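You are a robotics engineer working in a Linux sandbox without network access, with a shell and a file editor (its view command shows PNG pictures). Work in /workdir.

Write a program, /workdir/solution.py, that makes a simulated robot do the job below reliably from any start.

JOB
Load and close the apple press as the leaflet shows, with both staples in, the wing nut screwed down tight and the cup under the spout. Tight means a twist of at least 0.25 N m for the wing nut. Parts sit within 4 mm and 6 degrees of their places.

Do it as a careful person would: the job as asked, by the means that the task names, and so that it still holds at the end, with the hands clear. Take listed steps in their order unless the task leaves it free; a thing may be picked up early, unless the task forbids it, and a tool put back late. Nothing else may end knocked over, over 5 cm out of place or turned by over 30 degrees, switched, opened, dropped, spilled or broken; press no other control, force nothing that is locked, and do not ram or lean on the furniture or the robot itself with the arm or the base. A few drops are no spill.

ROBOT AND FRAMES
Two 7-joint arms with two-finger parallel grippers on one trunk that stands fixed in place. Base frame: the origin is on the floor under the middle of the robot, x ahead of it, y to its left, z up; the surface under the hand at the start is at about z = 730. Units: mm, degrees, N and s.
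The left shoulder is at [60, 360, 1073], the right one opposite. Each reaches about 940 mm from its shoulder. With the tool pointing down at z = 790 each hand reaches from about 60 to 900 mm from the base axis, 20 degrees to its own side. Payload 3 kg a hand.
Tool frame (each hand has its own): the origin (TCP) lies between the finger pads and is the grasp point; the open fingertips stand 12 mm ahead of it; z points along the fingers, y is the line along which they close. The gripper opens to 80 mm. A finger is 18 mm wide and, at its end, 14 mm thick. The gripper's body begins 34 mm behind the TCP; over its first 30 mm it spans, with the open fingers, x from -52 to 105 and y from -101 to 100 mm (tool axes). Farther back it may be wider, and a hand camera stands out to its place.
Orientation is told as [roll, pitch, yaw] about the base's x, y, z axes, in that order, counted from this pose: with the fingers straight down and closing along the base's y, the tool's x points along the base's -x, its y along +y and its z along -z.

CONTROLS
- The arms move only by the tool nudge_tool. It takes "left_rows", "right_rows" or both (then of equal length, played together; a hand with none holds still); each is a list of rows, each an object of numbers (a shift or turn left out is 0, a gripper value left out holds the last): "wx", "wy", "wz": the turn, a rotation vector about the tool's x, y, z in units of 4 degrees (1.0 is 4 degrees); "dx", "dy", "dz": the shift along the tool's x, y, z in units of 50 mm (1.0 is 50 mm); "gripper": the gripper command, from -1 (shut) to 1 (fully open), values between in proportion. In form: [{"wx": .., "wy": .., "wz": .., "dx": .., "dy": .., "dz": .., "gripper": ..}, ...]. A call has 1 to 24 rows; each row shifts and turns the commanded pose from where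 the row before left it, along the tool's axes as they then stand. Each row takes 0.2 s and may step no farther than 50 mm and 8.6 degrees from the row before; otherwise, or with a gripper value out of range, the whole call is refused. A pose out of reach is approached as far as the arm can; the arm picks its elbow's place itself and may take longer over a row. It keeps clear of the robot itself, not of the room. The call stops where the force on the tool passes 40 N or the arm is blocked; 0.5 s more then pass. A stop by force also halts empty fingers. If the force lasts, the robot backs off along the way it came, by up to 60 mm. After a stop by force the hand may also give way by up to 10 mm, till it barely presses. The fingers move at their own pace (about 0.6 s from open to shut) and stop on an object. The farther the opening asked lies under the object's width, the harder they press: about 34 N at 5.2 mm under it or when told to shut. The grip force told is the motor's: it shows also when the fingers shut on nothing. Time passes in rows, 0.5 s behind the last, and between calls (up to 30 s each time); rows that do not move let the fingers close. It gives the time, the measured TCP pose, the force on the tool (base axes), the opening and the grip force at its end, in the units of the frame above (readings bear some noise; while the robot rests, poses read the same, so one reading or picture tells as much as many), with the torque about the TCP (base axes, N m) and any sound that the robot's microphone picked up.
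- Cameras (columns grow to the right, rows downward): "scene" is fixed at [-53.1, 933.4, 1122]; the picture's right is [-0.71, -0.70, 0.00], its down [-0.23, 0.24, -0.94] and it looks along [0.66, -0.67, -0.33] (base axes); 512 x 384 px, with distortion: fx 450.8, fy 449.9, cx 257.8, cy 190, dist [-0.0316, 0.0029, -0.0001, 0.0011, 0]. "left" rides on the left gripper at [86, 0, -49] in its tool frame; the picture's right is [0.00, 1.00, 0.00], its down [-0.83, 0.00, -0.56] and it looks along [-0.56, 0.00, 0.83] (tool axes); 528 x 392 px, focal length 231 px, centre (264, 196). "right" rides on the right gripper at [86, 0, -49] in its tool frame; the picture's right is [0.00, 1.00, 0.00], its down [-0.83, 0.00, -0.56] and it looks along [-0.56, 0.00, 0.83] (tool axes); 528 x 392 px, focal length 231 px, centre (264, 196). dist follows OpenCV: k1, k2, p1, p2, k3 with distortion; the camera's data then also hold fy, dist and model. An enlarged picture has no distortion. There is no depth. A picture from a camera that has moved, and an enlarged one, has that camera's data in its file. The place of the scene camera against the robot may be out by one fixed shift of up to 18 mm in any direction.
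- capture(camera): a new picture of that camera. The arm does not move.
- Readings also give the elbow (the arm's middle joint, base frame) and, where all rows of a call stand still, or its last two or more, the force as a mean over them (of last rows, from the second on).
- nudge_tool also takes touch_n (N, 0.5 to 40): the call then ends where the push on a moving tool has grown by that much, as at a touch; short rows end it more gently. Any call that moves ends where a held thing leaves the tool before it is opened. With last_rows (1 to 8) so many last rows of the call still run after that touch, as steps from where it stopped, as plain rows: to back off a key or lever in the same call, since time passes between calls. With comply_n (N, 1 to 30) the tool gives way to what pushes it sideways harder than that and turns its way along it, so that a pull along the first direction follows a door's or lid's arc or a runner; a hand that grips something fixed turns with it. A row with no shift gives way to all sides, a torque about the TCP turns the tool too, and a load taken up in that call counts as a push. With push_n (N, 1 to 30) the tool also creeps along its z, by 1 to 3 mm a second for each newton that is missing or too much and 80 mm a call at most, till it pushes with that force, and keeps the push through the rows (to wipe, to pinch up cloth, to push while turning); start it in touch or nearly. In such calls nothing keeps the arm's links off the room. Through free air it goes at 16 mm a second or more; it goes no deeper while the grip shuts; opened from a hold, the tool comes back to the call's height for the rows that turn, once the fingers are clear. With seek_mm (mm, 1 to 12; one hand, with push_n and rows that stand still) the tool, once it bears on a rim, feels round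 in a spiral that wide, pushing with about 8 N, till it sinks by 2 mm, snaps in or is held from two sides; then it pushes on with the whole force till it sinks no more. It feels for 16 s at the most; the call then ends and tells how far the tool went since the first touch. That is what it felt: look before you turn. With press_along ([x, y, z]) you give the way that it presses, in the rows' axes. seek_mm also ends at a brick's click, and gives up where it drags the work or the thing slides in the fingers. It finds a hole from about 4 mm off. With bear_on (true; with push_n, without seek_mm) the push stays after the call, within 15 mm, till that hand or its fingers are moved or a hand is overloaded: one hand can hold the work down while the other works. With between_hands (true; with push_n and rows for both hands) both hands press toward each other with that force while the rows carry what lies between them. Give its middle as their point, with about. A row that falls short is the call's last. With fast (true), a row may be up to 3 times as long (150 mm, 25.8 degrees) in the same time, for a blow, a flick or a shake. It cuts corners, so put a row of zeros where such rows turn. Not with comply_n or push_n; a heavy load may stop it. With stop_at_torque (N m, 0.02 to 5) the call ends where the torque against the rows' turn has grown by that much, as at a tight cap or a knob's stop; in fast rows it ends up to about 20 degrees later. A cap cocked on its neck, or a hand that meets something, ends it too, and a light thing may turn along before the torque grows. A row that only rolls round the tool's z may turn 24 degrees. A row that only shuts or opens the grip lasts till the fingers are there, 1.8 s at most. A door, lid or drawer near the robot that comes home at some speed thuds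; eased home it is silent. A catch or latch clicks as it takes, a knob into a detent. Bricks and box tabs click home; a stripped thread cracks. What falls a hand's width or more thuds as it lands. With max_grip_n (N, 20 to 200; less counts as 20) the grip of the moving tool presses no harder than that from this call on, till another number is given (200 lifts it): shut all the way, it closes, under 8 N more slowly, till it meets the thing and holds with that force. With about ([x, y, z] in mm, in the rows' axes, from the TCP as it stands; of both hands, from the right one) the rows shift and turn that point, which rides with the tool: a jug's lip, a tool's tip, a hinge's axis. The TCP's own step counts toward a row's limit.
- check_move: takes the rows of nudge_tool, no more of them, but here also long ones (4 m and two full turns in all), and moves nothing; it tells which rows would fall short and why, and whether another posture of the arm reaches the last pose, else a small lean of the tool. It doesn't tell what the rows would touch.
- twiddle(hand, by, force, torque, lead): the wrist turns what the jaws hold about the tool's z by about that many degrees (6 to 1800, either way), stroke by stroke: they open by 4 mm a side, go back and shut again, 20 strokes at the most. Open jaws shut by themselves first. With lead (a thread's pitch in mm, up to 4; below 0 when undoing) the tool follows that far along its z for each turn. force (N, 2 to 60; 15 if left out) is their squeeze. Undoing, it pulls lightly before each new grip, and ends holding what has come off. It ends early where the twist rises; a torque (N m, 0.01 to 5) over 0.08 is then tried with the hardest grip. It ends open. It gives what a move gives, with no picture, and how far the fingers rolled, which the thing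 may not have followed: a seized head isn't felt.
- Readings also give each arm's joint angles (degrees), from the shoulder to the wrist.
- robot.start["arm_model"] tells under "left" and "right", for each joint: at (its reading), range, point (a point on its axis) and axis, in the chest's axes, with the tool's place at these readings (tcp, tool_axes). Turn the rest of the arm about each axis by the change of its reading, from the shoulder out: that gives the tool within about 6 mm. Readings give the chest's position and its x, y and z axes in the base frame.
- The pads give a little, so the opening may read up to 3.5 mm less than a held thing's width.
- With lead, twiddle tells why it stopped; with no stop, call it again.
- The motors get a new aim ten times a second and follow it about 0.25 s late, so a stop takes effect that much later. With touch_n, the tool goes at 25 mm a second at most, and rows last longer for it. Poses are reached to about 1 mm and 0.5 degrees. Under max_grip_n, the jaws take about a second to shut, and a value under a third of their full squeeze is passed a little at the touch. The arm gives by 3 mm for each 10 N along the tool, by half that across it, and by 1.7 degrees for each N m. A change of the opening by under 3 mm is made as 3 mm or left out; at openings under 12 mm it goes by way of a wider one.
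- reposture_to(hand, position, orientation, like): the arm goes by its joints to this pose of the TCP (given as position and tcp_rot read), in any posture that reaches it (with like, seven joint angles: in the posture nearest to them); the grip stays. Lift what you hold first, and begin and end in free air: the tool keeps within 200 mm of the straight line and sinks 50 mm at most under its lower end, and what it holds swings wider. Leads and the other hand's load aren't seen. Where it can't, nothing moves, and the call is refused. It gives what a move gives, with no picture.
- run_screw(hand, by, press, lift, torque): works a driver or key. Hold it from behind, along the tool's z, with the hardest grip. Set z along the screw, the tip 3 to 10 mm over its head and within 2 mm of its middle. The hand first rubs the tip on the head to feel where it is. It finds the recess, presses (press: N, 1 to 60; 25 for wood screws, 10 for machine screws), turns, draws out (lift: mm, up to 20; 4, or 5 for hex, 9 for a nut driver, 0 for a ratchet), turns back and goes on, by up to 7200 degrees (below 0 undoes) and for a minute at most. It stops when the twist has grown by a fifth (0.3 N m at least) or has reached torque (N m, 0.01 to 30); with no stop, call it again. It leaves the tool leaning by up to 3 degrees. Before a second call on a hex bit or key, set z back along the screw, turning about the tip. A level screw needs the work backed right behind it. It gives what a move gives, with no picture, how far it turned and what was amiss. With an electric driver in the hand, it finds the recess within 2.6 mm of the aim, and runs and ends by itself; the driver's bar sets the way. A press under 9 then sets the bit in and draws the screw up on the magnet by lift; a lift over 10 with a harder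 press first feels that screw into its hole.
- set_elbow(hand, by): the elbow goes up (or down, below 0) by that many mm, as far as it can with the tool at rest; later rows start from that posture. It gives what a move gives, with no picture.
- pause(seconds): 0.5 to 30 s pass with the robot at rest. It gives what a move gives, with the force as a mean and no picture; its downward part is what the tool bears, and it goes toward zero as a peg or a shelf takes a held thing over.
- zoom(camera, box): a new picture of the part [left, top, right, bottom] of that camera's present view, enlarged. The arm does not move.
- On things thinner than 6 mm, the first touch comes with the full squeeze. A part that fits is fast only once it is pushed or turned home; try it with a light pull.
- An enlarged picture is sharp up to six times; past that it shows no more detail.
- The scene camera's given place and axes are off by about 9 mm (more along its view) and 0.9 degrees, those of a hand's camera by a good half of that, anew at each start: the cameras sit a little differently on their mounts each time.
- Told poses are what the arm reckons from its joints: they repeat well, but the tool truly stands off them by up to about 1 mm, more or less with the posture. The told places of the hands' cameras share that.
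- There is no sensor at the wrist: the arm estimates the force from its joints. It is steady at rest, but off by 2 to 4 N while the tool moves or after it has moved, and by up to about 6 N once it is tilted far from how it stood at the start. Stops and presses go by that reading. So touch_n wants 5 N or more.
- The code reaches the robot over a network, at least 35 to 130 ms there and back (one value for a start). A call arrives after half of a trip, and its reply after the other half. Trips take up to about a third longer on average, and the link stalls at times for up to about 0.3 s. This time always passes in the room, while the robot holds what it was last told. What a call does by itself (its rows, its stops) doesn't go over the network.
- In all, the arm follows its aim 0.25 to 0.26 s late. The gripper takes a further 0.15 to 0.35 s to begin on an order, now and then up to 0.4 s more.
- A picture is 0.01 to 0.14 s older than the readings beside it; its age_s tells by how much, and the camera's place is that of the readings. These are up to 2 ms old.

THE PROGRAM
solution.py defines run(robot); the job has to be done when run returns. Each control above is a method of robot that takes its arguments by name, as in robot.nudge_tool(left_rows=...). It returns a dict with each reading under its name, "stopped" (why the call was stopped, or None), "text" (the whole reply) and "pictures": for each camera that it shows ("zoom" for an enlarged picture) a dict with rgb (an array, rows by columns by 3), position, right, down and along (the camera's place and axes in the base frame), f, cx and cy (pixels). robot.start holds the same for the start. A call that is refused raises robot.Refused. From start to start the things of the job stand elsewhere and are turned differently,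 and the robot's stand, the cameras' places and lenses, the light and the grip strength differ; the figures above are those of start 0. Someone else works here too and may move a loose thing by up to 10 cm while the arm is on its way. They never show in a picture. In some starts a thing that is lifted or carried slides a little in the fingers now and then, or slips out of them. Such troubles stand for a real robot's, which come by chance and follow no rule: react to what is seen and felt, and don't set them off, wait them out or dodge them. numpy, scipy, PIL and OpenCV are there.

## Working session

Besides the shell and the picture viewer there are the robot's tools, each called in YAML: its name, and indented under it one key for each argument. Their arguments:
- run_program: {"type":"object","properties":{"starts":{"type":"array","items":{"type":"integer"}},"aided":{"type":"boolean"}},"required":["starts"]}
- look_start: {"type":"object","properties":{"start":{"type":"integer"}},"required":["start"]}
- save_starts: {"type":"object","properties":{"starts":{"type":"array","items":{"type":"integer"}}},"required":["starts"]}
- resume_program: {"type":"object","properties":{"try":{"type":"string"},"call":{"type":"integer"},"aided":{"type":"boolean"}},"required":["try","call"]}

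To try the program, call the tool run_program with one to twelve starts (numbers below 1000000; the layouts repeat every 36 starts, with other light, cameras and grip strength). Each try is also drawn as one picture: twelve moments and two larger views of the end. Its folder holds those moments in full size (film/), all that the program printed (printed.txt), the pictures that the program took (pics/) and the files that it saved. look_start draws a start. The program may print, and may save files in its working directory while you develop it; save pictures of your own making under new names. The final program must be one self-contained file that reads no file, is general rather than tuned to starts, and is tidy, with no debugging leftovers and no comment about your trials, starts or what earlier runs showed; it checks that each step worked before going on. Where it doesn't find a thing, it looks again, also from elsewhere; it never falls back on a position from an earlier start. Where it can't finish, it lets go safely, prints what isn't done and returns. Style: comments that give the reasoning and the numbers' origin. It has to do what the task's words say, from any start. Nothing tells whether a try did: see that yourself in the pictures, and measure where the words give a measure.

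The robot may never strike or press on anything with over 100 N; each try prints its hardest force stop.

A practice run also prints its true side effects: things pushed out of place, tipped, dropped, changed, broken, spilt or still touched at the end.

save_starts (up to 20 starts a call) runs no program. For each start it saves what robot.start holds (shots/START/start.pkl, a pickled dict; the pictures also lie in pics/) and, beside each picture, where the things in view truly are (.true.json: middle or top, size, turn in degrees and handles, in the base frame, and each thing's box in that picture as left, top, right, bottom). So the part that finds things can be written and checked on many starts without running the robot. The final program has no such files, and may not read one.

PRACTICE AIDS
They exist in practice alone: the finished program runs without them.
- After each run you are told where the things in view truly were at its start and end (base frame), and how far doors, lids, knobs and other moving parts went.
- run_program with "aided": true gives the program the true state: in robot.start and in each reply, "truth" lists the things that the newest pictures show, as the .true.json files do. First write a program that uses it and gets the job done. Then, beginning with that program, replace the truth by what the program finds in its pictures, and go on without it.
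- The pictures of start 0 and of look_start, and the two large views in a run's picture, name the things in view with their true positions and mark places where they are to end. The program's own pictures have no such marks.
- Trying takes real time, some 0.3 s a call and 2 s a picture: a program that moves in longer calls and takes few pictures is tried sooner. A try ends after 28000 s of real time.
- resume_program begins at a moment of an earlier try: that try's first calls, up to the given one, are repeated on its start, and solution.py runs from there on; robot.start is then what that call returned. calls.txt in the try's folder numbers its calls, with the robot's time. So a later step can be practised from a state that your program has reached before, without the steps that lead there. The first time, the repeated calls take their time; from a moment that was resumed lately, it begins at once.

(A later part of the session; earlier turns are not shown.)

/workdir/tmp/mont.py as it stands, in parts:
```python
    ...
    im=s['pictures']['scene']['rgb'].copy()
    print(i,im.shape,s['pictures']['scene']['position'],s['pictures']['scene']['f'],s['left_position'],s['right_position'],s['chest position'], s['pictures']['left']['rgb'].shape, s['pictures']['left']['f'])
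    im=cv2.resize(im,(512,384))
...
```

run_program:
  starts: [3]
  aided: true

```text
start 3: the program ran to its end; ended at 27 s after 22 calls; force stops 1, the hardest at 44 N; side effects: none; picture: runs/010_start3/film.png
truly, at the start (base frame, mm): press stand middle [405.0, 205.0, 854.0], turned 171.0 degrees; basket half middle [409.0, 539.0, 774.0], turned -81.0 degrees; pomace bag middle [876.0, 292.0, 767.0], turned -150.0 degrees; press board middle [643.0, -98.0, 744.0], turned -99.0 degrees; basket staple middle [677.0, 644.0, 764.0], turned -96.0 degrees; press block middle [385.0, -64.0, 741.0], turned 169.0 degrees; press block middle [671.0, -249.0, 741.0], turned 137.0 degrees; basket half middle [594.0, 468.0, 774.0], turned -115.0 degrees; pomace bag middle [792.0, 487.0, 767.0], turned 94.0 degrees; press board middle [764.0, -52.0, 744.0], turned -88.0 degrees; basket staple middle [615.0, 651.0, 764.0], turned -96.0 degrees; press block middle [625.0, 99.0, 741.0], turned -175.0 degrees; press block middle [385.0, -220.0, 741.0], turned 164.0 degrees; thrust plate middle [551.0, -292.0, 740.0], turned 153.0 degrees; juice cup middle [590.0, 786.0, 752.0], turned 38.0 degrees; wing nut middle [769.0, -270.0, 745.0], turned -82.0 degrees
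truly, at the end (base frame, mm): press stand middle [405.0, 205.0, 854.0], turned 171.0 degrees; basket half middle [408.0, 538.0, 774.0], turned -82.0 degrees; pomace bag middle [876.0, 292.0, 767.0], turned -150.0 degrees; press board middle [643.0, -98.0, 744.0], turned -99.0 degrees; basket staple middle [677.0, 644.0, 764.0], turned -96.0 degrees; press block middle [385.0, -64.0, 741.0], turned 169.0 degrees; press block middle [671.0, -249.0, 741.0], turned 137.0 degrees; basket half middle [594.0, 468.0, 774.0], turned -115.0 degrees; pomace bag middle [792.0, 487.0, 767.0], turned 94.0 degrees; press board middle [764.0, -52.0, 744.0], turned -88.0 degrees; basket staple middle [615.0, 651.0, 764.0], turned -96.0 degrees; press block middle [625.0, 99.0, 741.0], turned -175.0 degrees; press block middle [385.0, -220.0, 741.0], turned 164.0 degrees; thrust plate middle [551.0, -292.0, 740.0], turned 153.0 degrees; juice cup middle [590.0, 786.0, 752.0], turned 38.0 degrees; wing nut middle [769.0, -270.0, 745.0], turned -82.0 degrees
5, 1.3, -0.6] [-0.22, 0.3, 0.04] 8.0 0.0 None
18.3 [330.9, 701.4, 900.1] [-0.2, -0.1, -149.8] [1.5, 1.2, -0.6] [-0.21, 0.3, 0.05] 0.0 18.4 None
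19.5 [330.9, 701.4, 900.1] [-0.2, -0.1, -149.8] [1.5, 1.2, -0.6] [-0.21, 0.29, 0.05] 12.0 0.1 None
{'stopped': None, 'text': 'left hand would fall short: row 3 (row 3: the arm is stretched; short by 268.0 mm and 0.0 degrees; no clear posture reaches the last pose from here)', 'left hand would fall short': 'row 3 (row 3: the arm is stretched; short by 268.0 mm and 0.0 degrees; no clear posture reaches the last pose from here)', 'pictures': {}}
{'stopped': None, 'text': 'every row is in reach', 'every row is in reach': '', 'pictures': {}}
stopped stopped in row 4 (left hand): the force on the tool passed its limit at 44 N (the readings are from after the stop); the commanded pose is now the measured one
18 left err [ 0.9  0.4 29.2] [-0.2  0.2 -0.2] [-49.2, 18.6, -1.9, 148.0, 1.6, 13.8, -202.5] [1.2, 1.8, 2.4]
21.1 [330.9, 700.4, 784.2] [-0.1, -0.4, -150.0] [1.2, 1.8, 2.4] [-0.32, 0.12, 0.06] 12.0 0.0 stopped in row 4 (left hand): the force on the tool passed its limit at 44 N (the readings are from after the stop); the commanded pose is now the measured one
stopped stopped in row 3 (left hand): the force on the tool changed by as much as was asked; the commanded pose now lies on the row's line, as far along as the tool got
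19 left err [ 1.   0.3 49.1] [-0.1  0.   0. ] [-52.0, 18.6, 0.3, 147.9, -1.2, 13.9, -200.5] [1.9, 1.0, 2.4]
22.3 [331.0, 700.3, 784.1] [0.0, -0.5, -150.0] [1.9, 1.0, 2.4] [-0.33, 0.17, -0.03] 12.0 0.1 stopped in row 3 (left hand): the force on the tool changed by as much as was asked; the commanded pose now lies on the row's line, as far along as the tool got
time_s: 22.3
left_position: [331.0, 700.3, 784.1]
left_tcp_rot: [0.0, -0.5, -150.0]
left_wrist_force: [1.9, 1.0, 2.4]
left_wrist_torque: [-0.33, 0.17, -0.03]
left_grip_width: 12.0
left_grip_force: 0.1
left_joint angles: [-52.0, 18.6, 0.3, 147.9, -1.2, 13.9, -200.5]
left_elbow: [170.9, 501.1, 1345.9]
23.4 [330.7, 700.3, 784.0] [0.0, -0.5, -150.0] [2.5, 0.4, 0.7] [-0.17, 0.33, 0.03] 12.0 0.0 None
21 left err [-0.2 -1.1 -0.9] [ 0.2  0.2 -0. ] [-51.2, -13.9, -0.1, 145.4, -0.7, 48.9, -200.8] [1.6, 0.0, 0.0]
24.9 [329.8, 698.9, 999.1] [-0.3, -0.6, -150.0] [1.6, 0.0, 0.0] [-0.08, 0.35, -0.06] 12.0 0.1 None
27.1 [330.1, 699.4, 999.6] [-0.3, -0.7, -150.0] [0.8, -0.7, 0.4] [0.04, 0.19, 0.01] 12.0 0.0 None
[9.7, -26.9, -59.9, 143.7, -29.2, 54.9, -179.2]
```

```bash
cd /workdir; cat runs/010*/printed.txt | cut -c1-900
```

```text
6.0 [329.4, 699.6, 1050.3] [-0.1, 0.2, -149.8] [2.3, 1.8, 0.7] [-0.25, 0.18, 0.05] 80.0 0.0 None
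[-43.7, -18.6, -7.5, 141.7, -2.9, 56.5, -199.0]
2 left err [ 0.5 -0.2  0.1] [-0.2 -0.1 -0.3] [-41.2, -1.3, -10.3, 149.6, -0.1, 31.8, -201.8] [1.7, 0.4, 0.9]
7.4 [330.5, 699.8, 900.1] [0.2, 0.0, -150.3] [1.7, 0.4, 0.9] [-0.11, 0.23, 0.12] 80.0 0.1 None
8.1 [330.4, 699.8, 899.9] [0.2, 0.0, -150.2] [0.9, 0.8, 0.6] [-0.11, 0.21, 0.01] 80.0 0.1 None
8.9 [330.4, 699.8, 899.9] [0.2, 0.0, -150.2] [0.9, 0.9, 0.7] [-0.13, 0.22, 0.0] 80.0 0.1 None
5 left err [ 0.4 -0.2 -0.1] [-0.2 -0.1 -0.2] [-41.3, -1.4, -10.3, 149.7, -0.1, 31.7, -201.7] [1.0, 0.8, 0.7]
9.7 [330.4, 699.8, 899.9] [0.2, 0.0, -150.2] [1.0, 0.8, 0.7] [-0.12, 0.24, 0.0] 80.0 0.0 None
6 left err [-0.3 -0.2 -0.1] [0.1 0.2 0.2] [-41.3, -1.4, -10.3, 149.8, -1.0, 31.6, -200.5] [1.0, 1.3, 1.8]
10.4 [329.7, 699.8, 899.9] [-0.2, -0.1, -149.8] [1.0, 1.3, 1.8] [-0.03, 0.26, 0.06] 80.0 0.0 None
7 left err [-0.3  0.7  0.2] [0.1 0.3 0.2] [-41.3, -1.3, -10.3, 149.7, -1.0, 31.7, -200.6] [1.0, 0.5, 0.6]
11.2 [329.7, 700.7, 900.2] [-0.2, -0.2, -149.8] [1.0, 0.5, 0.6] [-0.12, 0.2, 0.06] 80.0 0.0 None
12.0 [329.9, 700.6, 900.2] [-0.2, -0.1, -149.8] [1.1, 0.5, 0.6] [-0.11, 0.21, 0.06] 80.0 0.0 None
12.7 [331.0, 701.3, 900.1] [-0.2, -0.2, -149.8] [1.5, 1.1, -0.5] [-0.2, 0.3, 0.04] 80.0 0.0 None
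13.5 [330.9, 701.3, 900.1] [-0.2, -0.1, -149.8] [1.4, 1.1, -0.5] [-0.2, 0.29, 0.05] 80.0 0.2 None
14.8 [330.9, 701.4, 900.1] [-0.2, -0.1, -149.8] [1.5, 1.2, -0.5] [-0.21, 0.3, 0.05] 40.0 0.0 None
16.0 [330.9, 701.4, 900.1] [-0.2, -0.1, -149.8] [1.5, 1.2, -0.6] [-0.21, 0.3, 0.05] 20.0 0.0 None
17.1 [330.9, 701.4, 900.1] [-0.2, -0.1, -149.8] [1.5, 1.3, -0.6] [-0.22, 0.3, 0.04] 8.0 0.0 None
18.3 [330.9, 701.4, 900.1] [-0.2, -0.1, -149.8] [1.5, 1.2, -0.6] [-0.21, 0.3, 0.05] 0.0 18.4 None
19.5 [330.9, 701.4, 900.1] [-0.2, -0.1, -149.8] [1.5, 1.2, -0.6] [-0.21, 0.29, 0.05] 12.0 0.1 None
{'stopped': None, 'text': 'left hand would fall short: row 3 (row 3: the arm is stretched; short by 268.0 mm and 0.0 degrees; no clear posture reaches the last pose from here)', 'left hand would fall short': 'row 3 (row 3: the arm is stretched; short by 268.0 mm and 0.0 degrees; no clear posture reaches the last pose from here)', 'pictures': {}}
{'stopped': None, 'text': 'every row is in reach', 'every row is in reach': '', 'pictures': {}}
stopped stopped in row 4 (left hand): the force on the tool passed its limit at 44 N (the readings are from after the stop); the commanded pose is now the measured one
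18 left err [ 0.9  0.4 29.2] [-0.2  0.2 -0.2] [-49.2, 18.6, -1.9, 148.0, 1.6, 13.8, -202.5] [1.2, 1.8, 2.4]
21.1 [330.9, 700.4, 784.2] [-0.1, -0.4, -150.0] [1.2, 1.8, 2.4] [-0.32, 0.12, 0.06] 12.0 0.0 stopped in row 4 (left hand): the force on the tool passed its limit at 44 N (the readings are from after the stop); the commanded pose is now the measured one
stopped stopped in row 3 (left hand): the force on the tool changed by as much as was asked; the commanded pose now lies on the row's line, as far along as the tool got
19 left err [ 1.   0.3 49.1] [-0.1  0.   0. ] [-52.0, 18.6, 0.3, 147.9, -1.2, 13.9, -200.5] [1.9, 1.0, 2.4]
22.3 [331.0, 700.3, 784.1] [0.0, -0.5, -150.0] [1.9, 1.0, 2.4] [-0.33, 0.17, -0.03] 12.0 0.1 stopped in row 3 (left hand): the force on the tool changed by as much as was asked; the commanded pose now lies on the row's line, as far along as the tool got
time_s: 22.3
left_position: [331.0, 700.3, 784.1]
left_tcp_rot: [0.0, -0.5, -150.0]
left_wrist_force: [1.9, 1.0, 2.4]
left_wrist_torque: [-0.33, 0.17, -0.03]
left_grip_width: 12.0
left_grip_force: 0.1
left_joint angles: [-52.0, 18.6, 0.3, 147.9, -1.2, 13.9, -200.5]
left_elbow: [170.9, 501.1, 1345.9]
23.4 [330.7, 700.3, 784.0] [0.0, -0.5, -150.0] [2.5, 0.4, 0.7] [-0.17, 0.33, 0.03] 12.0 0.0 None
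21 left err [-0.2 -1.1 -0.9] [ 0.2  0.2 -0. ] [-51.2, -13.9, -0.1, 145.4, -0.7, 48.9, -200.8] [1.6, 0.0, 0.0]
24.9 [329.8, 698.9, 999.1] [-0.3, -0.6, -150.0] [1.6, 0.0, 0.0] [-0.08, 0.35, -0.06] 12.0 0.1 None
27.1 [330.1, 699.4, 999.6] [-0.3, -0.7, -150.0] [0.8, -0.7, 0.4] [0.04, 0.19, 0.01] 12.0 0.0 None
[9.7, -26.9, -59.9, 143.7, -29.2, 54.9, -179.2]
```

```bash
cd /workdir
mkdir -p dev/src; cat > dev/src/10_geometry.py <<'E'
"""Loads and closes the apple press with two arms, guided by the hand cameras.

The parts are found in a survey of the table and measured by fitting solid models to
the edges in the pictures. A planner picks hand and grip for each part; the screw
stands high above most places, so the hand mostly has to lean. A part that no grip
takes straight to its place is put down on a free spot first. Each part is looked at
before the grip, in the hand, and in its place. Units: mm, degrees, N.
"""
import itertools

import cv2
import numpy as np
from numpy.linalg import inv, norm
from scipy.spatial import ConvexHull
from scipy.spatial.transform import Rotation

HANDS = ("left", "right")
TABLE = 730.0  # height of the table, from the task


class Trouble(Exception):
    """A step did not work; the text tells what was seen or felt."""


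# ---------------------------------------------------------------- frames and solids

def rot(vector):
    return Rotation.from_rotvec(vector, degrees=True).as_matrix()


def rotvec(matrix):
    return Rotation.from_matrix(matrix).as_rotvec(degrees=True)


def frame(position=(0, 0, 0), axes=np.eye(3)):
    pose = np.eye(4)
    pose[:3, :3], pose[:3, 3] = axes, position
    return pose


def upright(x, y, z, yaw):
    return frame((x, y, z), rot([0, 0, yaw]))


def twist(step):
    """The frame for three shifts and three turns."""
    return frame(step[:3], rot(step[3:6]))


def apply(pose, points):
    return np.asarray(points, float) @ pose[:3, :3].T + pose[:3, 3]


def shifted(pose, x=0.0, y=0.0, z=0.0):
    return frame((x, y, z)) @ pose


def at_height(pose, z):
    return shifted(pose, z=z - pose[2, 3])


def yaw_of(pose):
    return np.degrees(np.arctan2(pose[1, 0] - pose[0, 1], pose[0, 0] + pose[1, 1]))


def tilt_of(pose):
    return np.degrees(np.arccos(np.clip(pose[2, 2], -1, 1)))


def wrap(angle, period=360.0):
    return (angle + period / 2) % period - period / 2


def between(start, end, share):
    turn = rot(share * rotvec(end[:3, :3] @ start[:3, :3].T))
    return frame(start[:3, 3] + share * (end[:3, 3] - start[:3, 3]), turn @ start[:3, :3])


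def apart(first, second):
    """Distance and angle between two frames."""
    return norm(first[:3, 3] - second[:3, 3]), norm(rotvec(first[:3, :3].T @ second[:3, :3]))


def box(x0, x1, y0, y1, z0, z1):
    return np.array(list(itertools.product((x0, x1), (y0, y1), (z0, z1))), float)


def arc(radius, z, first, last, count, x=0.0, y=0.0):
    angle = np.radians(np.linspace(first, last, count))
    return np.c_[x + radius * np.cos(angle), y + radius * np.sin(angle), np.full(count, float(z))]


def circle(radius, z, x=0.0, y=0.0, count=36):
    return arc(radius, z, 0, 360 - 360 / count, count, x, y)


def lathe(profile, x=0.0, y=0.0, count=36):
    return np.vstack([circle(radius, z, x, y, count) for radius, z in profile])


def segment(radius, chord, z, count=19):
    """The outline of the part of a disc that lies beyond y = chord."""
    first = np.degrees(np.arcsin(chord / radius))
    return arc(radius, z, first, 180 - first, count)


class Solid:
    """The convex hull of some points; a plain one hides things but shows no edges."""

    def __init__(self, points, plain=False):
        hull = ConvexHull(points)
        faces = hull.equations
        self.corners = hull.points[hull.vertices]
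        self.triangles = hull.points[hull.simplices]
        self.planes = faces[np.unique(np.round(faces, 4), axis=0, return_index=True)[1]]
        self.middle = self.corners.mean(0)
        self.radius = norm(self.corners - self.middle, axis=1).max()
        edges = [[*hull.points[np.delete(hull.simplices[i], k)], faces[i, :3], faces[j, :3]]
                 for i in range(len(faces)) for k, j in enumerate(hull.neighbors[i])
                 if j > i and faces[i, :3] @ faces[j, :3] < 0.99999 and not plain]
        self.edges = np.array(edges).reshape(-1, 4, 3)  # two ends, two face normals

    def surface(self, gap):
        """Points all over the solid, about gap apart."""
        points = []
        for a, b, c in self.triangles:
            count = int(np.ceil(max(norm(a - b), norm(b - c), norm(c - a)) / gap)) * 2
            i, j = np.tril_indices(count + 1)
            points.append(a + np.outer(i, b - a) / count + np.outer(j, c - b) / count)
        points = np.vstack([self.corners] + points)
        keep = np.unique(np.round(points / gap), axis=0, return_index=True)[1]
        return points[np.union1d(keep, np.arange(len(self.corners)))]


class Shape:
    """Convex solids, and closed lines drawn on their level faces (holes, rims, the cup's ring)."""

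    def __init__(self, solids, lines=()):
        self.solids = solids
        self.corners = np.vstack([solid.corners for solid in solids])
        self.middle = (self.corners.min(0) + self.corners.max(0)) / 2
        self.radius = norm(self.corners - self.middle, axis=1).max()
        drawn = [np.stack([line, np.roll(line, 1, 0), 0 * line + [0, 0, 1], 0 * line], 1) for line in lines]
        self.edges = np.vstack([solid.edges for solid in solids] + drawn)

    def surface(self, gap):
        return np.vstack([solid.surface(gap) for solid in self.solids])

    def hides(self, eye, points, swell=-0.15):
        """Which points lie behind the shape, grown by swell, as seen from the eye."""
        hidden = np.zeros(len(points), bool)
        length = norm(points - eye, axis=1)
        rays = (points - eye) / length[:, None]
        for solid in self.solids:
            middle = solid.middle - eye
            near = np.flatnonzero(~hidden & (middle @ middle - (rays @ middle) ** 2 < (solid.radius + 5) ** 2))
            if len(near):
                slope = rays[near] @ solid.planes[:, :3].T + 1e-12
                reach = (swell - solid.planes[:, :3] @ eye - solid.planes[:, 3]) / slope
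                enters = np.where(slope < 0, reach, 0).max(1)
                leaves = np.where(slope > 0, reach, np.inf).min(1)
                hidden[near] = enters < np.minimum(leaves, length[near] - 0.4)
        return hidden

    def outline(self, eye, gap):
        """Points gap apart on the silhouette and the creases in sight, with their directions."""
        a, b, first, second = self.edges.transpose(1, 0, 2)
        front, back = ((eye - a) * first).sum(1) > 0, ((eye - a) * second).sum(1) > 0
        shown = np.flatnonzero((front != back) | (front & ((first * second).sum(1) < 0.7)))
        length = norm(b - a, axis=1)[shown]
        ends = np.cumsum(length)
        along = np.arange(gap / 2, length.sum(), gap)
        k = np.minimum(np.searchsorted(ends, along), len(ends) - 1)
        direction = (b - a)[shown[k]] / length[k, None]
        points = b[shown[k]] - direction * (ends[k] - along)[:, None]
        seen = ~self.hides(eye, points)
        return points[seen], direction[seen]

E
cat > dev/src/20_parts.py <<'E'

# ---------------------------------------------------------------- the parts
# Sizes are measured in enlarged pictures of the parts. Each frame lies on the part's
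# foot; for half-round parts in the middle of the full circle, the part towards +y.
# The stand's frame lies on the table under the screw, x towards the spout.

BASE_TOP, TRAY_FLOOR, DISC_TOP, SCREW_TOP = 15.0, 74.0, 79.0, 248.0
BAG_HEIGHT, BASKET_HEIGHT, LUG_TOP = 74.0, 88.0, 73.0
BOARD_THICKNESS, BLOCK_HEIGHT, PLATE_HEIGHT = 12.0, 22.0, 20.0
STAVE_PITCH, HOLE_X, HOLE_Y, RING_X = 16.16, 95.0, 12.0, 146.8
PRONG, HOLDER_TOP, HOLDER_SEAT = 30.0, 34.0, 31.0


def stand_shape():
    return Shape([Solid(box(-110, 190, -110, 110, 0, BASE_TOP)),
                  Solid(lathe([(103.7, 72), (103.7, 89.3)], count=48)),
                  Solid(box(102, 130, -11.8, 11.8, 70, 89.3)),
                  Solid(lathe([(7.3, DISC_TOP), (7.3, SCREW_TOP - 2), (5.3, SCREW_TOP)], count=20))],
                 [circle(27.9, BASE_TOP + 0.2, RING_X), circle(32.1, BASE_TOP + 0.2, RING_X),
                  circle(100, 89.5, count=48)])


def bag_shape():
    profile = [(69, 18, 0), (71.5, 15.8, 6), (72, 15, 20), (72, 15, 54), (71.3, 15.5, 66), (67, 16.8, 71),
               (62, 20, BAG_HEIGHT)]
    return Shape([Solid(np.vstack([segment(*ring) for ring in profile]))])


def basket_shape():
    staves = [Solid(apply(upright(0, 0, 0, 90 + k * STAVE_PITCH), box(76, 83.7, -8.8, 8.8, 0, BASKET_HEIGHT - 0.4)))
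              for k in range(-5, 6)]
    lugs = [Solid(box(84, 104.2, 4.2, 19.7, 58, LUG_TOP) * [side, 1, 1]) for side in (1, -1)]
    return Shape(staves + lugs, [circle(3.4, LUG_TOP + 0.2, side * HOLE_X, HOLE_Y, 16) for side in (1, -1)])


def staple_shape():
    prongs = [Solid(lathe([(0.8, 0), (2.5, 5), (2.5, PRONG)], y=side * HOLE_Y, count=12)) for side in (1, -1)]
    return Shape(prongs + [Solid(box(-4, 4, -16, 16, PRONG, PRONG + 6)),
                           Solid(box(-2.5, 2.5, -11, 11, PRONG + 6, PRONG + 30))])


def holder_shape():
    return Shape([Solid(box(-18, 18, -55, 55, 0, HOLDER_TOP)), Solid(box(-28, 28, -57, 57, 0, 4))])


def board_shape():
    plank = np.vstack([segment(73.5, 2, z) for z in (0, BOARD_THICKNESS)])
    return Shape([Solid(plank), Solid(box(-19.6, 19.6, 32.4, 47.6, BOARD_THICKNESS, 28))])


def block_shape():
    return Shape([Solid(box(-12, 12, -50, 50, 0, BLOCK_HEIGHT))])


def plate_shape():
    return Shape([Solid(lathe([(44, 0), (44, 6)])), Solid(lathe([(17, 6), (17, PLATE_HEIGHT)]))],
                 [circle(9, PLATE_HEIGHT + 0.2)])


def nut_shape():
    wings = [Solid(lathe([(radius, side * a), (radius, side * b)], count=16)[:, [2, 0, 1]] + [0, 0, 18])
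             for side in (1, -1) for radius, a, b in ((5.6, 17, 45), (8.4, 45, 58))]
    return Shape([Solid(lathe([(18, 0), (18, 30)]))] + wings, [circle(8, 30.2)])


def cup_shape():
    return Shape([Solid(lathe([(23.4, 0), (27, 44)]))], [circle(24.2, 44.2)])


def leaflet_shape():
    # A card that leans back on a prop; x runs along its lower edge, y backwards.
    return Shape([Solid(np.vstack([box(-180, 180, -60, -57, 0, 0), box(-180, 180, 57, 60, 266, 266)])),
                  Solid(np.vstack([box(-170, 170, -50, 100, 0, 0), box(-170, 170, 58, 60, 255, 255)]), plain=True)])


# ---------------------------------------------------------------- the gripper and its grips

DOWN = np.diag([-1.0, 1.0, -1.0])  # the tool's axes at roll = pitch = yaw = 0
CAMERA = frame((86, 0, -49), Rotation.from_matrix([[0, -0.827, -0.562], [1, 0, 0], [0, -0.562, 0.827]]).as_matrix())

# Tool frame; from the task's figures and from pictures taken by the other hand.
# A finger's y counts from its pad.
FINGER = Shape([Solid(box(-9, 9, 0, 14, -9, 12)),
                Solid(np.vstack([box(-9, 9, 6, 14, -9, -9), box(-10.5, 10.5, 8, 26, -35, -25)]))])
HOUSING = Shape([Solid(np.vstack([box(-19, 19, -102, 101, -35, -35), box(-25, 25, -104, 101, -112, -112)])),
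                 Solid(box(-52, -28, -17, 17, -77, -40)),
                 Solid(box(74, 108, -14, 14, -70, -33)),
                 Solid(np.vstack([box(74, 80, -5, 5, -68, -56), box(22, 28, -5, 5, -108, -96)])),
                 Solid(lathe([(46, -105), (46, -260)], count=12)),
                 Solid(box(-40, 40, -90, -40, -152, -108))])
FINGER_POINTS, HOUSING_POINTS = FINGER.surface(4), HOUSING.surface(9)


def finger_points(opening):
    one = FINGER_POINTS + [0, opening / 2, 0]
    return np.vstack([one, one * [1, -1, 1]])


def tool_axes(heading, lean, roll=0.0):
    """The hand leans towards the heading, the camera on its upper side; below 0 away from it."""
    return rot([0, 0, heading]) @ rot([roll, 0, 0]) @ rot([0, lean, 0]) @ DOWN


class Grip:
    """A way to hold a part: the tool's frame in the part's. Low cost means a surer hold."""

    def __init__(self, x, y, tip, heading, lean, width, cost=0.0, roll=0.0):
        # tip is the height of the fingers' lowest corner: 12 mm ahead of the TCP, 9 mm aside.
        depth = 12 * np.cos(np.radians(lean)) + 9 * abs(np.sin(np.radians(lean)))
        self.tool = frame((x, y, tip + depth), tool_axes(heading, lean, roll))
        self.width, self.lean, self.roll = width, lean, roll
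        self.cost = cost + abs(lean) / 60 + abs(roll) / 5


def bag_grips():
    # Across the bag. At the press the inner finger has to pass the screw, hence off the middle.
    for x, heading, lean in itertools.product((0, 26, -26), (0, 180), (0, 15, -15, 25, -25, 35, 45)):
        back = np.sqrt(72 ** 2 - max(abs(x) - 9, 0) ** 2)
        for roll in (0,) if x else (0, 12, -12, 22, -22):
            yield Grip(x, (15 + back) / 2, 46 + max(lean - 30, 0) / 4, heading, lean, back - 15, abs(x) / 40, roll)


def basket_grips():
    # On the top of one stave; the middle ones carry the half in balance.
    for k, flip, lean in itertools.product(range(-4, 5), (0, 180), (0, -25, 25, 45, 52)):
        x, y, _ = apply(upright(0, 0, 0, k * STAVE_PITCH), [0, 80, 0])
        yield Grip(x, y, BASKET_HEIGHT - (17 if lean > 40 else 20), k * STAVE_PITCH + flip, lean, 8, 0.15 * k * k)


def staple_grips():
    # By the tab's narrow sides the gripper's long body passes beside the screw.
    for x, heading, lean in itertools.product((2, -2), (0, 180), (0, -15, 20, 40)):
        yield Grip(x, 0, PRONG + 11, heading, lean, 22)
    for heading, lean in itertools.product((90, -90), (0, -25, 25, 45)):
        yield Grip(0, 0, PRONG + 11, heading, lean, 5, 1.0)


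def board_grips():
    # By the handle, lengthwise or across.
    for flip, lean in itertools.product((0, 180), (0, -20, 20, -35, 35, 45)):
        yield Grip(0, 40, BOARD_THICKNESS + 2, 90 + flip, lean, 39.5)
        for x in (0, 10, -10):
            yield Grip(x, 40, BOARD_THICKNESS + 2, flip, lean, 15.5, 0.2 + abs(x) / 40)


def block_grips():
    for y, heading, lean in itertools.product((0, 14, -14, 26, -26), (90, -90), (0, -20, 20, -35, 35, 45)):
        yield Grip(0, y, 3, heading, lean, 24, abs(y) / 40)


def plate_grips():
    for heading, lean in itertools.product(range(0, 360, 30), (0, -20, 20, 35)):
        yield Grip(0, 0, 7.5, heading, lean, 34)


def nut_grips():
    # By the hub, with the wings passing out between the fingers.
    for heading, lean in itertools.product((0, 180), (0, -20, 20, -35, 35)):
        yield Grip(0, 0, 9, heading, lean, 36)


def cup_grips():
    for heading, lean in itertools.product(range(0, 360, 30), (0, -15, -28, 20, 40, 58)):
        yield Grip(0, 0, 19, heading, lean, 52.5)


class Kind:
    """A sort of part. period: the turn after which it looks the same, 0 if it is round."""

    def __init__(self, name, shape, count, period, grips=()):
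        self.name, self.shape, self.count, self.period = name, shape, count, period
        self.grips = list(grips)
        self.points = shape.surface(9)


STAND = Kind("stand", stand_shape(), 1, 360)
LEAFLET = Kind("leaflet", leaflet_shape(), 1, 360)
HOLDER = Kind("staple holder", holder_shape(), 1, 180)
BAG = Kind("bag", bag_shape(), 2, 360, bag_grips())
BASKET = Kind("basket half", basket_shape(), 2, 360, basket_grips())
STAPLE = Kind("staple", staple_shape(), 2, 180, staple_grips())
BOARD = Kind("board", board_shape(), 2, 360, board_grips())
BLOCK = Kind("block", block_shape(), 4, 180, block_grips())
PLATE = Kind("thrust plate", plate_shape(), 1, 0, plate_grips())
NUT = Kind("wing nut", nut_shape(), 1, 180, nut_grips())
CUP = Kind("cup", cup_shape(), 1, 0, cup_grips())


class Thing:
    """A part and where it is believed to be; place is set once it sits on the press."""

    def __init__(self, kind, pose):
        self.kind, self.pose, self.place = kind, pose, None

    def middle(self):
        return apply(self.pose, self.kind.shape.middle)


class Place:
    """Where a part goes, in the stand's frame.

    It comes in level from the offset entry, at the height rise above the place, and
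    then sinks. fall is how far it may be let drop where the fingers find no room.
    """

    def __init__(self, kind, pose, entry=(0, 0), rise=20.0, fall=0.0, period=None):
        self.kind, self.pose, self.entry, self.rise, self.fall = kind, pose, entry, rise, fall
        self.period = kind.period if period is None else period

    def poses(self):
        return [self.pose @ upright(0, 0, 0, yaw) for yaw in range(0, 360, self.period or 30)]


def leaflet_steps():
    """The leaflet's steps 2 to 10; x and y are scaled off its view from above."""
    boards = DISC_TOP + BAG_HEIGHT
    lower = boards + BOARD_THICKNESS
    upper = lower + BLOCK_HEIGHT
    plate = upper + BLOCK_HEIGHT
    sides = (1, -1)
    return [[Place(BAG, upright(0, 0, DISC_TOP, 90 - 90 * s), (0, 45 * s), 25) for s in sides],
            [Place(BASKET, upright(0, 0, TRAY_FLOOR, 90 - 90 * s), (0, 60 * s), 30, fall=14) for s in sides],
            [Place(STAPLE, upright(HOLE_X * s, 0, TRAY_FLOOR + LUG_TOP - PRONG, 0), (15 * s, 0), PRONG + 8)
             for s in sides],
            [Place(BOARD, upright(0, 0, boards, 90 - 90 * s), (0, 40 * s), 42) for s in sides],
            [Place(BLOCK, upright(40 * s, 0, lower, 0), (20 * s, 0), 28) for s in sides],
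            [Place(BLOCK, upright(0, 30 * s, upper, 90), (0, 25 * s), 15) for s in sides],
            [Place(PLATE, upright(0, 0, plate, 0), rise=SCREW_TOP - plate + 8)],
            [Place(NUT, upright(0, 0, SCREW_TOP - 2, 0), rise=10, period=0)],
            [Place(CUP, upright(RING_X, 0, BASE_TOP, 0), (30, 0), 4)]]

E
cat > dev/src/30_planning.py <<'E'

# ---------------------------------------------------------------- reach and room

class Arm:
    """The arm's kinematics from robot.start["arm_model"], for many postures at a time."""

    def __init__(self, start, hand):
        model = start["arm_model"][hand]
        chest = frame(start["chest position"], np.array(start["chest axes"]).T)
        self.at = np.array(model["at"], float)
        self.low, self.high = np.array(model["range"], float).T
        self.low[3] = 36  # the elbow's bend at which the arm is fully stretched
        self.points = apply(chest, model["point"])
        self.axes = np.array(model["axis"]) @ chest[:3, :3].T
        self.axes /= norm(self.axes, axis=1)[:, None]
        self.tool = chest @ frame(model["tcp"], Rotation.from_matrix(np.array(model["tool_axes"]).T).as_matrix())
        self.shoulder = self.points[0]
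        self.easy = np.array([0, 10, 0, 110, 0, 70, (self.low[6] + self.high[6]) / 2])

    def forward(self, joints):
        """The tool's frame, and a point and the direction of each joint's axis."""
        turn, shift = np.tile(np.eye(3), (len(joints), 1, 1)), np.zeros((len(joints), 3))
        points, axes = [], []
        for point, axis, angle in zip(self.points, self.axes, np.radians(joints - self.at).T):
            points.append(turn @ point + shift)
            axes.append(turn @ axis)
            cross = np.cross(np.eye(3), axis)
            turn = turn @ (np.eye(3) + np.sin(angle)[:, None, None] * cross
                           + (1 - np.cos(angle))[:, None, None] * (cross @ cross))
            shift = points[-1] - turn @ point
        tool = np.tile(np.eye(4), (len(joints), 1, 1))
        tool[:, :3, :3], tool[:, :3, 3] = turn @ self.tool[:3, :3], turn @ self.tool[:3, 3] + shift
        return tool, np.stack(points, 1), np.stack(axes, 1)

    def approach(self, joints, goals, rounds, relax=0.0):
        """Damped least squares towards the goals; relax eases the posture meanwhile.

        Gives the joints and what is left of the way in mm (a degree counts as 5 mm).
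        """
        for left in range(rounds, -1, -1):
            tool, points, axes = self.forward(joints)
            turn = Rotation.from_matrix(goals[:, :3, :3] @ tool[:, :3, :3].transpose(0, 2, 1)).as_rotvec()
            error = np.hstack([(goals[:, :3, 3] - tool[:, :3, 3]) / 300, turn])
            if left == 0:
                return joints, 300 * norm(error, axis=1)
            jacobian = np.concatenate([np.cross(axes, tool[:, None, :3, 3] - points) / 300, axes], 2)
            stuck = np.minimum(joints - self.low, self.high - joints) < 0.5
            pull = np.zeros_like(joints)
            if left > 3:
                near = np.clip(25 - (joints - self.low), 0, 25) - np.clip(25 - (self.high - joints), 0, 25)
                pull = relax * np.radians((self.easy - joints) * [0.1, 0.3, 1, 0, 0.15, 0.1, 0] + near)
            weighted = jacobian * np.where(stuck, 0.1, 1)[..., None]
            wanted = error - np.einsum("nji,nj->ni", jacobian, pull)
            gram = jacobian.transpose(0, 2, 1) @ weighted + 3e-4 * np.eye(6)
            step = np.degrees(pull + (weighted @ np.linalg.solve(gram, wanted[..., None]))[..., 0])
            step *= np.minimum(1, 20 / (np.abs(step).max(1, keepdims=True) + 1e-9))
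            joints = np.clip(joints + step, self.low, self.high)

    def strain(self, joints, miss):
        """0 for an easy posture, more towards the joints' ends, infinite for a pose out of reach."""
        room = np.minimum(joints - self.low, self.high - joints)
        tight = (np.clip(1 - room / [25, 25, 25, 22, 25, 25, 25], 0, 1) ** 2).max(-1)
        elbow_out = np.abs(np.sin(np.radians(joints[..., 1])) * np.sin(np.radians(joints[..., 2])))
        cost = 3 * tight + 1.5 * elbow_out + (joints[..., 4] / 120) ** 2
        return np.where((miss < 1.5) & (room.min(-1) > 1.5), cost, np.inf)

    def solve(self, goals):
        """An elbow-up posture for each goal, and its strain."""
        goals = np.asarray(goals)
        wrist = goals[:, :3, 3] - 207 * goals[:, :3, 2] - self.shoulder
        bearing = np.degrees(np.arctan2(wrist[:, 1], wrist[:, 0]))
        heading = np.degrees(np.arctan2(goals[:, 1, 1] * 0 - goals[:, 0, 1], goals[:, 1, 1]))
        seed = np.tile(self.easy, (len(goals), 1))
        seed[:, 0] = bearing * np.sign(self.axes[0, 2])
        seed[:, 6] += wrap((heading - bearing) * np.sign(self.axes[6, 2]) - self.easy[6])
        joints, miss = self.approach(np.clip(seed, self.low + 5, self.high - 5), goals, 30, relax=0.3)
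        return joints, self.strain(joints, miss)

    def follow(self, joints, paths):
        """The postures along paths of frames, moving as little as the robot's own control does."""
        postures, strains = [], []
        for goals in np.asarray(paths).transpose(1, 0, 2, 3):
            joints, miss = self.approach(joints, goals, 3)
            postures.append(joints)
            strains.append(self.strain(joints, miss))
        return np.stack(postures, 1), np.max(strains, 0)


class Relief:
    """The heights of all things over a grid. Grips come and go vertically, so this is all they need."""

    CELL = 2.0
    CORNER = np.array([-200.0, -1100.0])
    SHAPE = (750, 1250)

    def __init__(self, things):
        self.heights = np.full(self.SHAPE, TABLE, np.float32)
        self.grown = {}
        for thing in things:
            for solid in thing.kind.shape.solids:
                self.add(solid, thing.pose)

    def add(self, solid, pose):
        cells = (apply(pose, solid.corners)[:, :2] - self.CORNER) / self.CELL
        low = np.clip(np.floor(cells.min(0)).astype(int), 0, self.SHAPE)
        high = np.clip(np.ceil(cells.max(0)).astype(int) + 1, 0, self.SHAPE)
        grid = np.mgrid[low[0]:high[0], low[1]:high[1]].transpose(1, 2, 0) * self.CELL + self.CORNER
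        planes = solid.planes @ inv(pose)
        level = -(grid @ planes[:, :2].T + planes[:, 3]) / (planes[:, 2] + 1e-9)
        top, bottom = level[..., planes[:, 2] >= -1e-9].min(-1), level[..., planes[:, 2] < -1e-9].max(-1)
        patch = self.heights[low[0]:high[0], low[1]:high[1]]
        np.maximum(patch, np.where(top >= bottom, top, 0), out=patch, casting="unsafe")

    def clearance(self, poses, points, margin):
        """For each pose, how high its points stay above all that is within margin of them sideways."""
        if margin not in self.grown:
            size = 2 * int(round(margin / self.CELL)) + 1
            self.grown[margin] = cv2.dilate(self.heights, cv2.getStructuringElement(cv2.MORPH_ELLIPSE, (size, size)))
        gaps = []
        for pose in poses:
            moved = apply(pose, points)
            i, j = np.clip(np.rint((moved[:, :2] - self.CORNER) / self.CELL), 0, np.subtract(self.SHAPE, 1)).T
            gaps.append((moved[:, 2] - self.grown[margin][i.astype(int), j.astype(int)]).min())
        return np.array(gaps)

    def crowding(self, tool, opening, sag=0.0):
        """0 where the hand has ample room, more where it has little, infinite where it does not fit."""
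        if (self.clearance([tool], finger_points(opening), 0)[0] < 0.5 - sag
                or self.clearance([tool], HOUSING_POINTS, 2)[0] < 2 - sag):
            return np.inf
        tight = [self.clearance([tool], finger_points(opening), 2)[0] < 0.5 - sag,
                 self.clearance([tool], HOUSING_POINTS, 6)[0] < 4 - sag,
                 self.clearance([tool], HOUSING_POINTS, 12)[0] < 4 - sag]
        return float(np.dot(tight, [1.0, 1.0, 0.4]))


# ---------------------------------------------------------------- planning a transfer

HOVER = 60.0  # the look before a grip is taken from this far above it
RELEASE = 8.0  # the jaws open by this much to let go
OPENINGS = (26.0, 12.0)  # and by this much more than the part's width to take it


class Goal:
    """A pose for the part, with the way in to it in the base frame; place is None on the table."""

    def __init__(self, pose, place=None, stand=None):
        self.pose, self.place = pose, place
        self.entry = stand[:3, :2] @ place.entry if place else np.zeros(3)
        self.rise = place.rise if place else 20.0
        self.fall = place.fall if place else 0.0

    def above(self):
        return shifted(self.pose, z=self.rise)

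    def outside(self):
        return shifted(self.above(), *self.entry)


class Plan:
    """One transfer: a hand takes a thing with a grip and carries it to a goal."""

    def __init__(self, hand, thing, grip, opening, goal, cost):
        self.hand, self.thing, self.grip, self.opening, self.goal, self.cost = hand, thing, grip, opening, goal, cost
        self.joints = self.path = None


def level_way(start, end, turn, count=12):
    """Frames on a straight line, turning about the vertical by about turn degrees."""
    rest = upright(0, 0, 0, -turn) @ end
    return [frame(start[:3, 3] + share * (end[:3, 3] - start[:3, 3]),
                  rot([0, 0, share * turn]) @ between(start, rest, share)[:3, :3])
            for share in np.linspace(0, 1, count + 1)]


def turns_between(start, end):
    """The turns about the vertical that lead from one tool frame to the other, the short one first."""
    turn = yaw_of(frame(axes=end[:3, :3] @ start[:3, :3].T))
    return [turn] + ([turn - np.sign(turn) * 360] if abs(turn) > 25 else [])


def way_over(relief, start, end, turn, load):
    """Up, level and down again, 16 mm clear of all things with the hand and the points of its load."""
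    points = np.vstack([HOUSING_POINTS, load])
    height = max(start[2, 3], end[2, 3])
    steps = int(max(norm(end[:2, 3] - start[:2, 3]) / 25, abs(turn) / 10)) + 2
    level = level_way(at_height(start, height), at_height(end, height), turn, steps)
    height += max(0, 16 - relief.clearance(level, points, 16).min())
    return level_way(at_height(start, height), at_height(end, height), turn) + [end]


class Planner:
    def __init__(self, arms):
        self.arms = arms

    def reachable(self, options, tools):
        """The options that a hand reaches, as (hand, option, cost); an option ends in its cost."""
        if not options:
            return []
        strains = {hand: np.max([arm.solve(poses)[1] for poses in tools], 0) for hand, arm in self.arms.items()}
        return [(hand, option, option[-1] + strain)
                for hand in HANDS for option, strain in zip(options, strains[hand]) if np.isfinite(strain)]

    def takes(self, pose, grips, relief):
        """{(hand, grip): (opening, cost)} for the grips that fit a part at this pose."""
        options = []
        for grip in grips:
            # A rolled grip meets the part with the pads' edges, so it needs the full opening.
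            for extra in OPENINGS:
                opening = 80.0 if grip.roll else min(80.0, grip.width + extra)
                cost = relief.crowding(pose @ grip.tool, opening, sag=abs(grip.roll))
                if np.isfinite(cost):
                    options.append((grip, opening, grip.cost + cost + (OPENINGS[0] - extra) / 20))
                    break
        tools = [[shifted(pose @ option[0].tool, z=z) for option in options] for z in (0, HOVER)]
        return {(hand, option[0]): (option[1], cost) for hand, option, cost in self.reachable(options, tools)}

    def gives(self, kind, goals, grips, relief):
        """{(hand, grip): [(goal, cost)]} for the grips that can put a part down at a goal."""
        options = []
        for goal, grip in itertools.product(goals, grips):
            if goal.place and (grip.roll or (kind is NUT and grip.lean)):
                continue
            tool = goal.pose @ grip.tool
            cost = relief.crowding(shifted(tool, z=goal.fall), grip.width + RELEASE)
            if np.isfinite(cost):
                options.append((goal, grip, cost))
        tools = [[goal.pose @ grip.tool for goal, grip, _ in options],
                 [shifted(goal.outside() @ grip.tool, z=30) for goal, grip, _ in options]]
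        found = {}
        for hand, (goal, grip, _), cost in self.reachable(options, tools):
            found.setdefault((hand, grip), []).append((goal, cost))
        return found

    def route(self, plans, relief, tries=40):
        """Those of the cheapest plans whose whole path the arm can follow, the best first."""
        routed = []
        for hand, arm in self.arms.items():
            tried, paths = [], []
            for plan in sorted((plan for plan in plans if plan.hand == hand), key=lambda plan: plan.cost)[:tries]:
                held = plan.grip.tool
                take, give = plan.thing.pose @ held, plan.goal.outside() @ held
                load = np.vstack([apply(inv(held), plan.thing.kind.points), finger_points(plan.grip.width)])
                for turn in turns_between(take, give):
                    way = way_over(relief(plan.thing), shifted(take, z=HOVER), give, turn, load)
                    paths.append([shifted(take, z=HOVER), take, between(take, way[0], 0.5)] + way
                                 + [plan.goal.above() @ held, plan.goal.pose @ held])
                    tried.append((plan, turn))
            if not paths:
                continue
            joints, _ = arm.solve([path[0] for path in paths])
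            postures, strains = arm.follow(joints, paths)
            for (plan, turn), path, start, strain in zip(tried, paths, joints, strains):
                if np.isfinite(strain):
                    best = Plan(hand, plan.thing, plan.grip, plan.opening, plan.goal,
                                plan.cost + strain + abs(turn) / 360)
                    best.joints, best.path, best.turn = start, path, turn
                    routed.append(best)
        return sorted(routed, key=lambda plan: plan.cost)

    @staticmethod
    def pair(thing, takes, gives):
        return [Plan(hand, thing, grip, opening, goal, cost + more)
                for (hand, grip), (opening, cost) in takes.items() for goal, more in gives.get((hand, grip), [])]
E
cat > dev/build.sh <<'E'
#!/bin/bash
cd /workdir; cat dev/src/*.py > dev/press.py; cat dev/press.py $1 > solution.py; python3 -m py_compile solution.py
E
chmod +x dev/build.sh; dev/build.sh
cat > dev/lay.py <<'E'
import sys,pickle; sys.path.insert(0,'/workdir/dev')
from press import *
KN={'press stand':(STAND,(40,0)),'basket half':(BASKET,(0,44)),'pomace bag':(BAG,(0,43.5)),'press board':(BOARD,(0,37.7)),'basket staple':(STAPLE,(0,0)),'press block':(BLOCK,(0,0)),'thrust plate':(PLATE,(0,0)),'juice cup':(CUP,(0,0)),'wing nut':(NUT,(0,0)),'staple holder':(HOLDER,(0,0)),'leaflet':(LEAFLET,(0,0))}
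def thing(t):
    k,c=KN[t['name']]
    return Thing(k,upright(t['centre'][0],t['centre'][1],t['foot_top_z'][0],t['yaw'])@frame((-c[0],-c[1],0)))
L=pickle.load(open('/workdir/tmp/layouts.pkl','rb'))
def layout(i):
    th=[thing(t) for t in L[i%36]]
    st=[t for t in th if t.kind is STAPLE]
    if len(st)==2:
        p=(st[0].pose[:3,3]+st[1].pose[:3,3])/2; th.append(Thing(HOLDER,upright(p[0],p[1],730,yaw_of(st[0].pose))))
    return th,pickle.load(open(f'/workdir/shots/{i}/start.pkl','rb'))
E
cat > tmp/p1.py <<'E'
import sys,time; sys.path.insert(0,'/workdir/dev')
from lay import *
for i in map(int,sys.argv[1:]):
    t0=time.time()
    th,start=layout(i); pl=Planner({h:Arm(start,h) for h in HANDS}); stand=[t for t in th if t.kind is STAND][0]
    out=[]
    for step in leaflet_steps():
        todo=list(step)
        while todo:
            kind=todo[0].kind; cand=[t for t in th if t.kind is kind and t.place is None]
            if not cand: break
            rel=Relief(th); cache={}
            def without(t):
                if t not in cache: cache[t]=Relief([x for x in th if x is not t])
                return cache[t]
            goals=[Goal(stand.pose@p,pc,stand.pose) for pc in todo for p in pc.poses()]
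            gives=pl.gives(kind,goals,kind.grips,rel)
            takes={t:pl.takes(t.pose,kind.grips,rel) for t in cand}
            plans=pl.route([p for t in cand for p in pl.pair(t,takes[t],gives)],without)
            if plans:
                p=plans[0]; out.append(f"{kind.name[:4]}:{p.hand[0]}{p.grip.lean}/{p.cost:.1f}")
                t,g=p.thing,p.goal
            else:
                t=cand[0];g=goals[0]
                mt=min([c for o,c in takes[t].values()],default=99); mg=min([c for v in gives.values() for _,c in v],default=99)
                out.append(f"{kind.name[:4].upper()}[take {mt:.1f} give {mg:.1f}]")
            t.pose=g.pose;t.place=g.place;todo.remove(g.place)
    print(i,round(time.time()-t0),' '.join(out),flush=True)
E
export OMP_NUM_THREADS=1 OPENBLAS_NUM_THREADS=1; (python3 tmp/p1.py $(seq 0 17) > tmp/o1.txt 2>&1 &  python3 tmp/p1.py $(seq 18 35) > tmp/o2.txt 2>&1; wait); cat tmp/o1.txt tmp/o2.txt
```

```text
0 13 bag:l25/1.5 bag:l25/2.2 bask:l45/3.4 bask:l45/5.2 stap:l0/0.2 stap:l20/1.0 boar:l0/0.5 boar:r0/1.6 bloc:l35/1.9 bloc:l35/2.6 bloc:l20/1.2 bloc:r-20/1.4 thru:r0/0.4 wing:r0/0.3 cup:l-28/3.3
1 11 bag:l25/1.6 BAG[take 5.5 give 0.0] bask:l45/3.6 bask:l45/4.7 stap:l0/0.2 stap:l0/0.9 boar:l0/0.8 boar:l0/0.9 bloc:l35/1.9 bloc:l45/1.9 bloc:l-20/1.3 bloc:l20/1.7 thru:l0/0.1 WING[take 0.0 give 0.0] cup:l-28/3.4
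2 12 bag:l-15/1.2 bag:l-25/1.4 bask:l45/4.3 bask:l45/5.8 stap:l0/0.3 stap:l0/0.8 boar:l0/0.9 BOAR[take 0.0 give 0.2] bloc:l45/1.5 bloc:l35/2.1 bloc:l20/1.4 bloc:l20/1.6 thru:r-20/0.7 WING[take 0.0 give 0.0] cup:r-28/1.6
3 13 bag:l-15/1.3 BAG[take 0.3 give 0.0] bask:l45/3.4 bask:l45/4.5 stap:l0/0.4 stap:l20/1.0 boar:l0/0.8 boar:r0/1.1 bloc:l45/1.5 bloc:l35/1.7 bloc:r20/1.4 bloc:l20/1.4 thru:r0/0.4 wing:r0/0.3 CUP[take 0.0 give 0.2]
4 13 bag:l-15/1.4 bag:l15/3.2 bask:l45/3.8 bask:l45/3.8 stap:l0/0.3 stap:l0/0.5 boar:l0/0.9 boar:r0/1.0 bloc:l45/1.6 bloc:l45/1.7 bloc:l20/1.2 bloc:r20/1.4 thru:r0/0.2 wing:r0/0.3 cup:l-15/2.2
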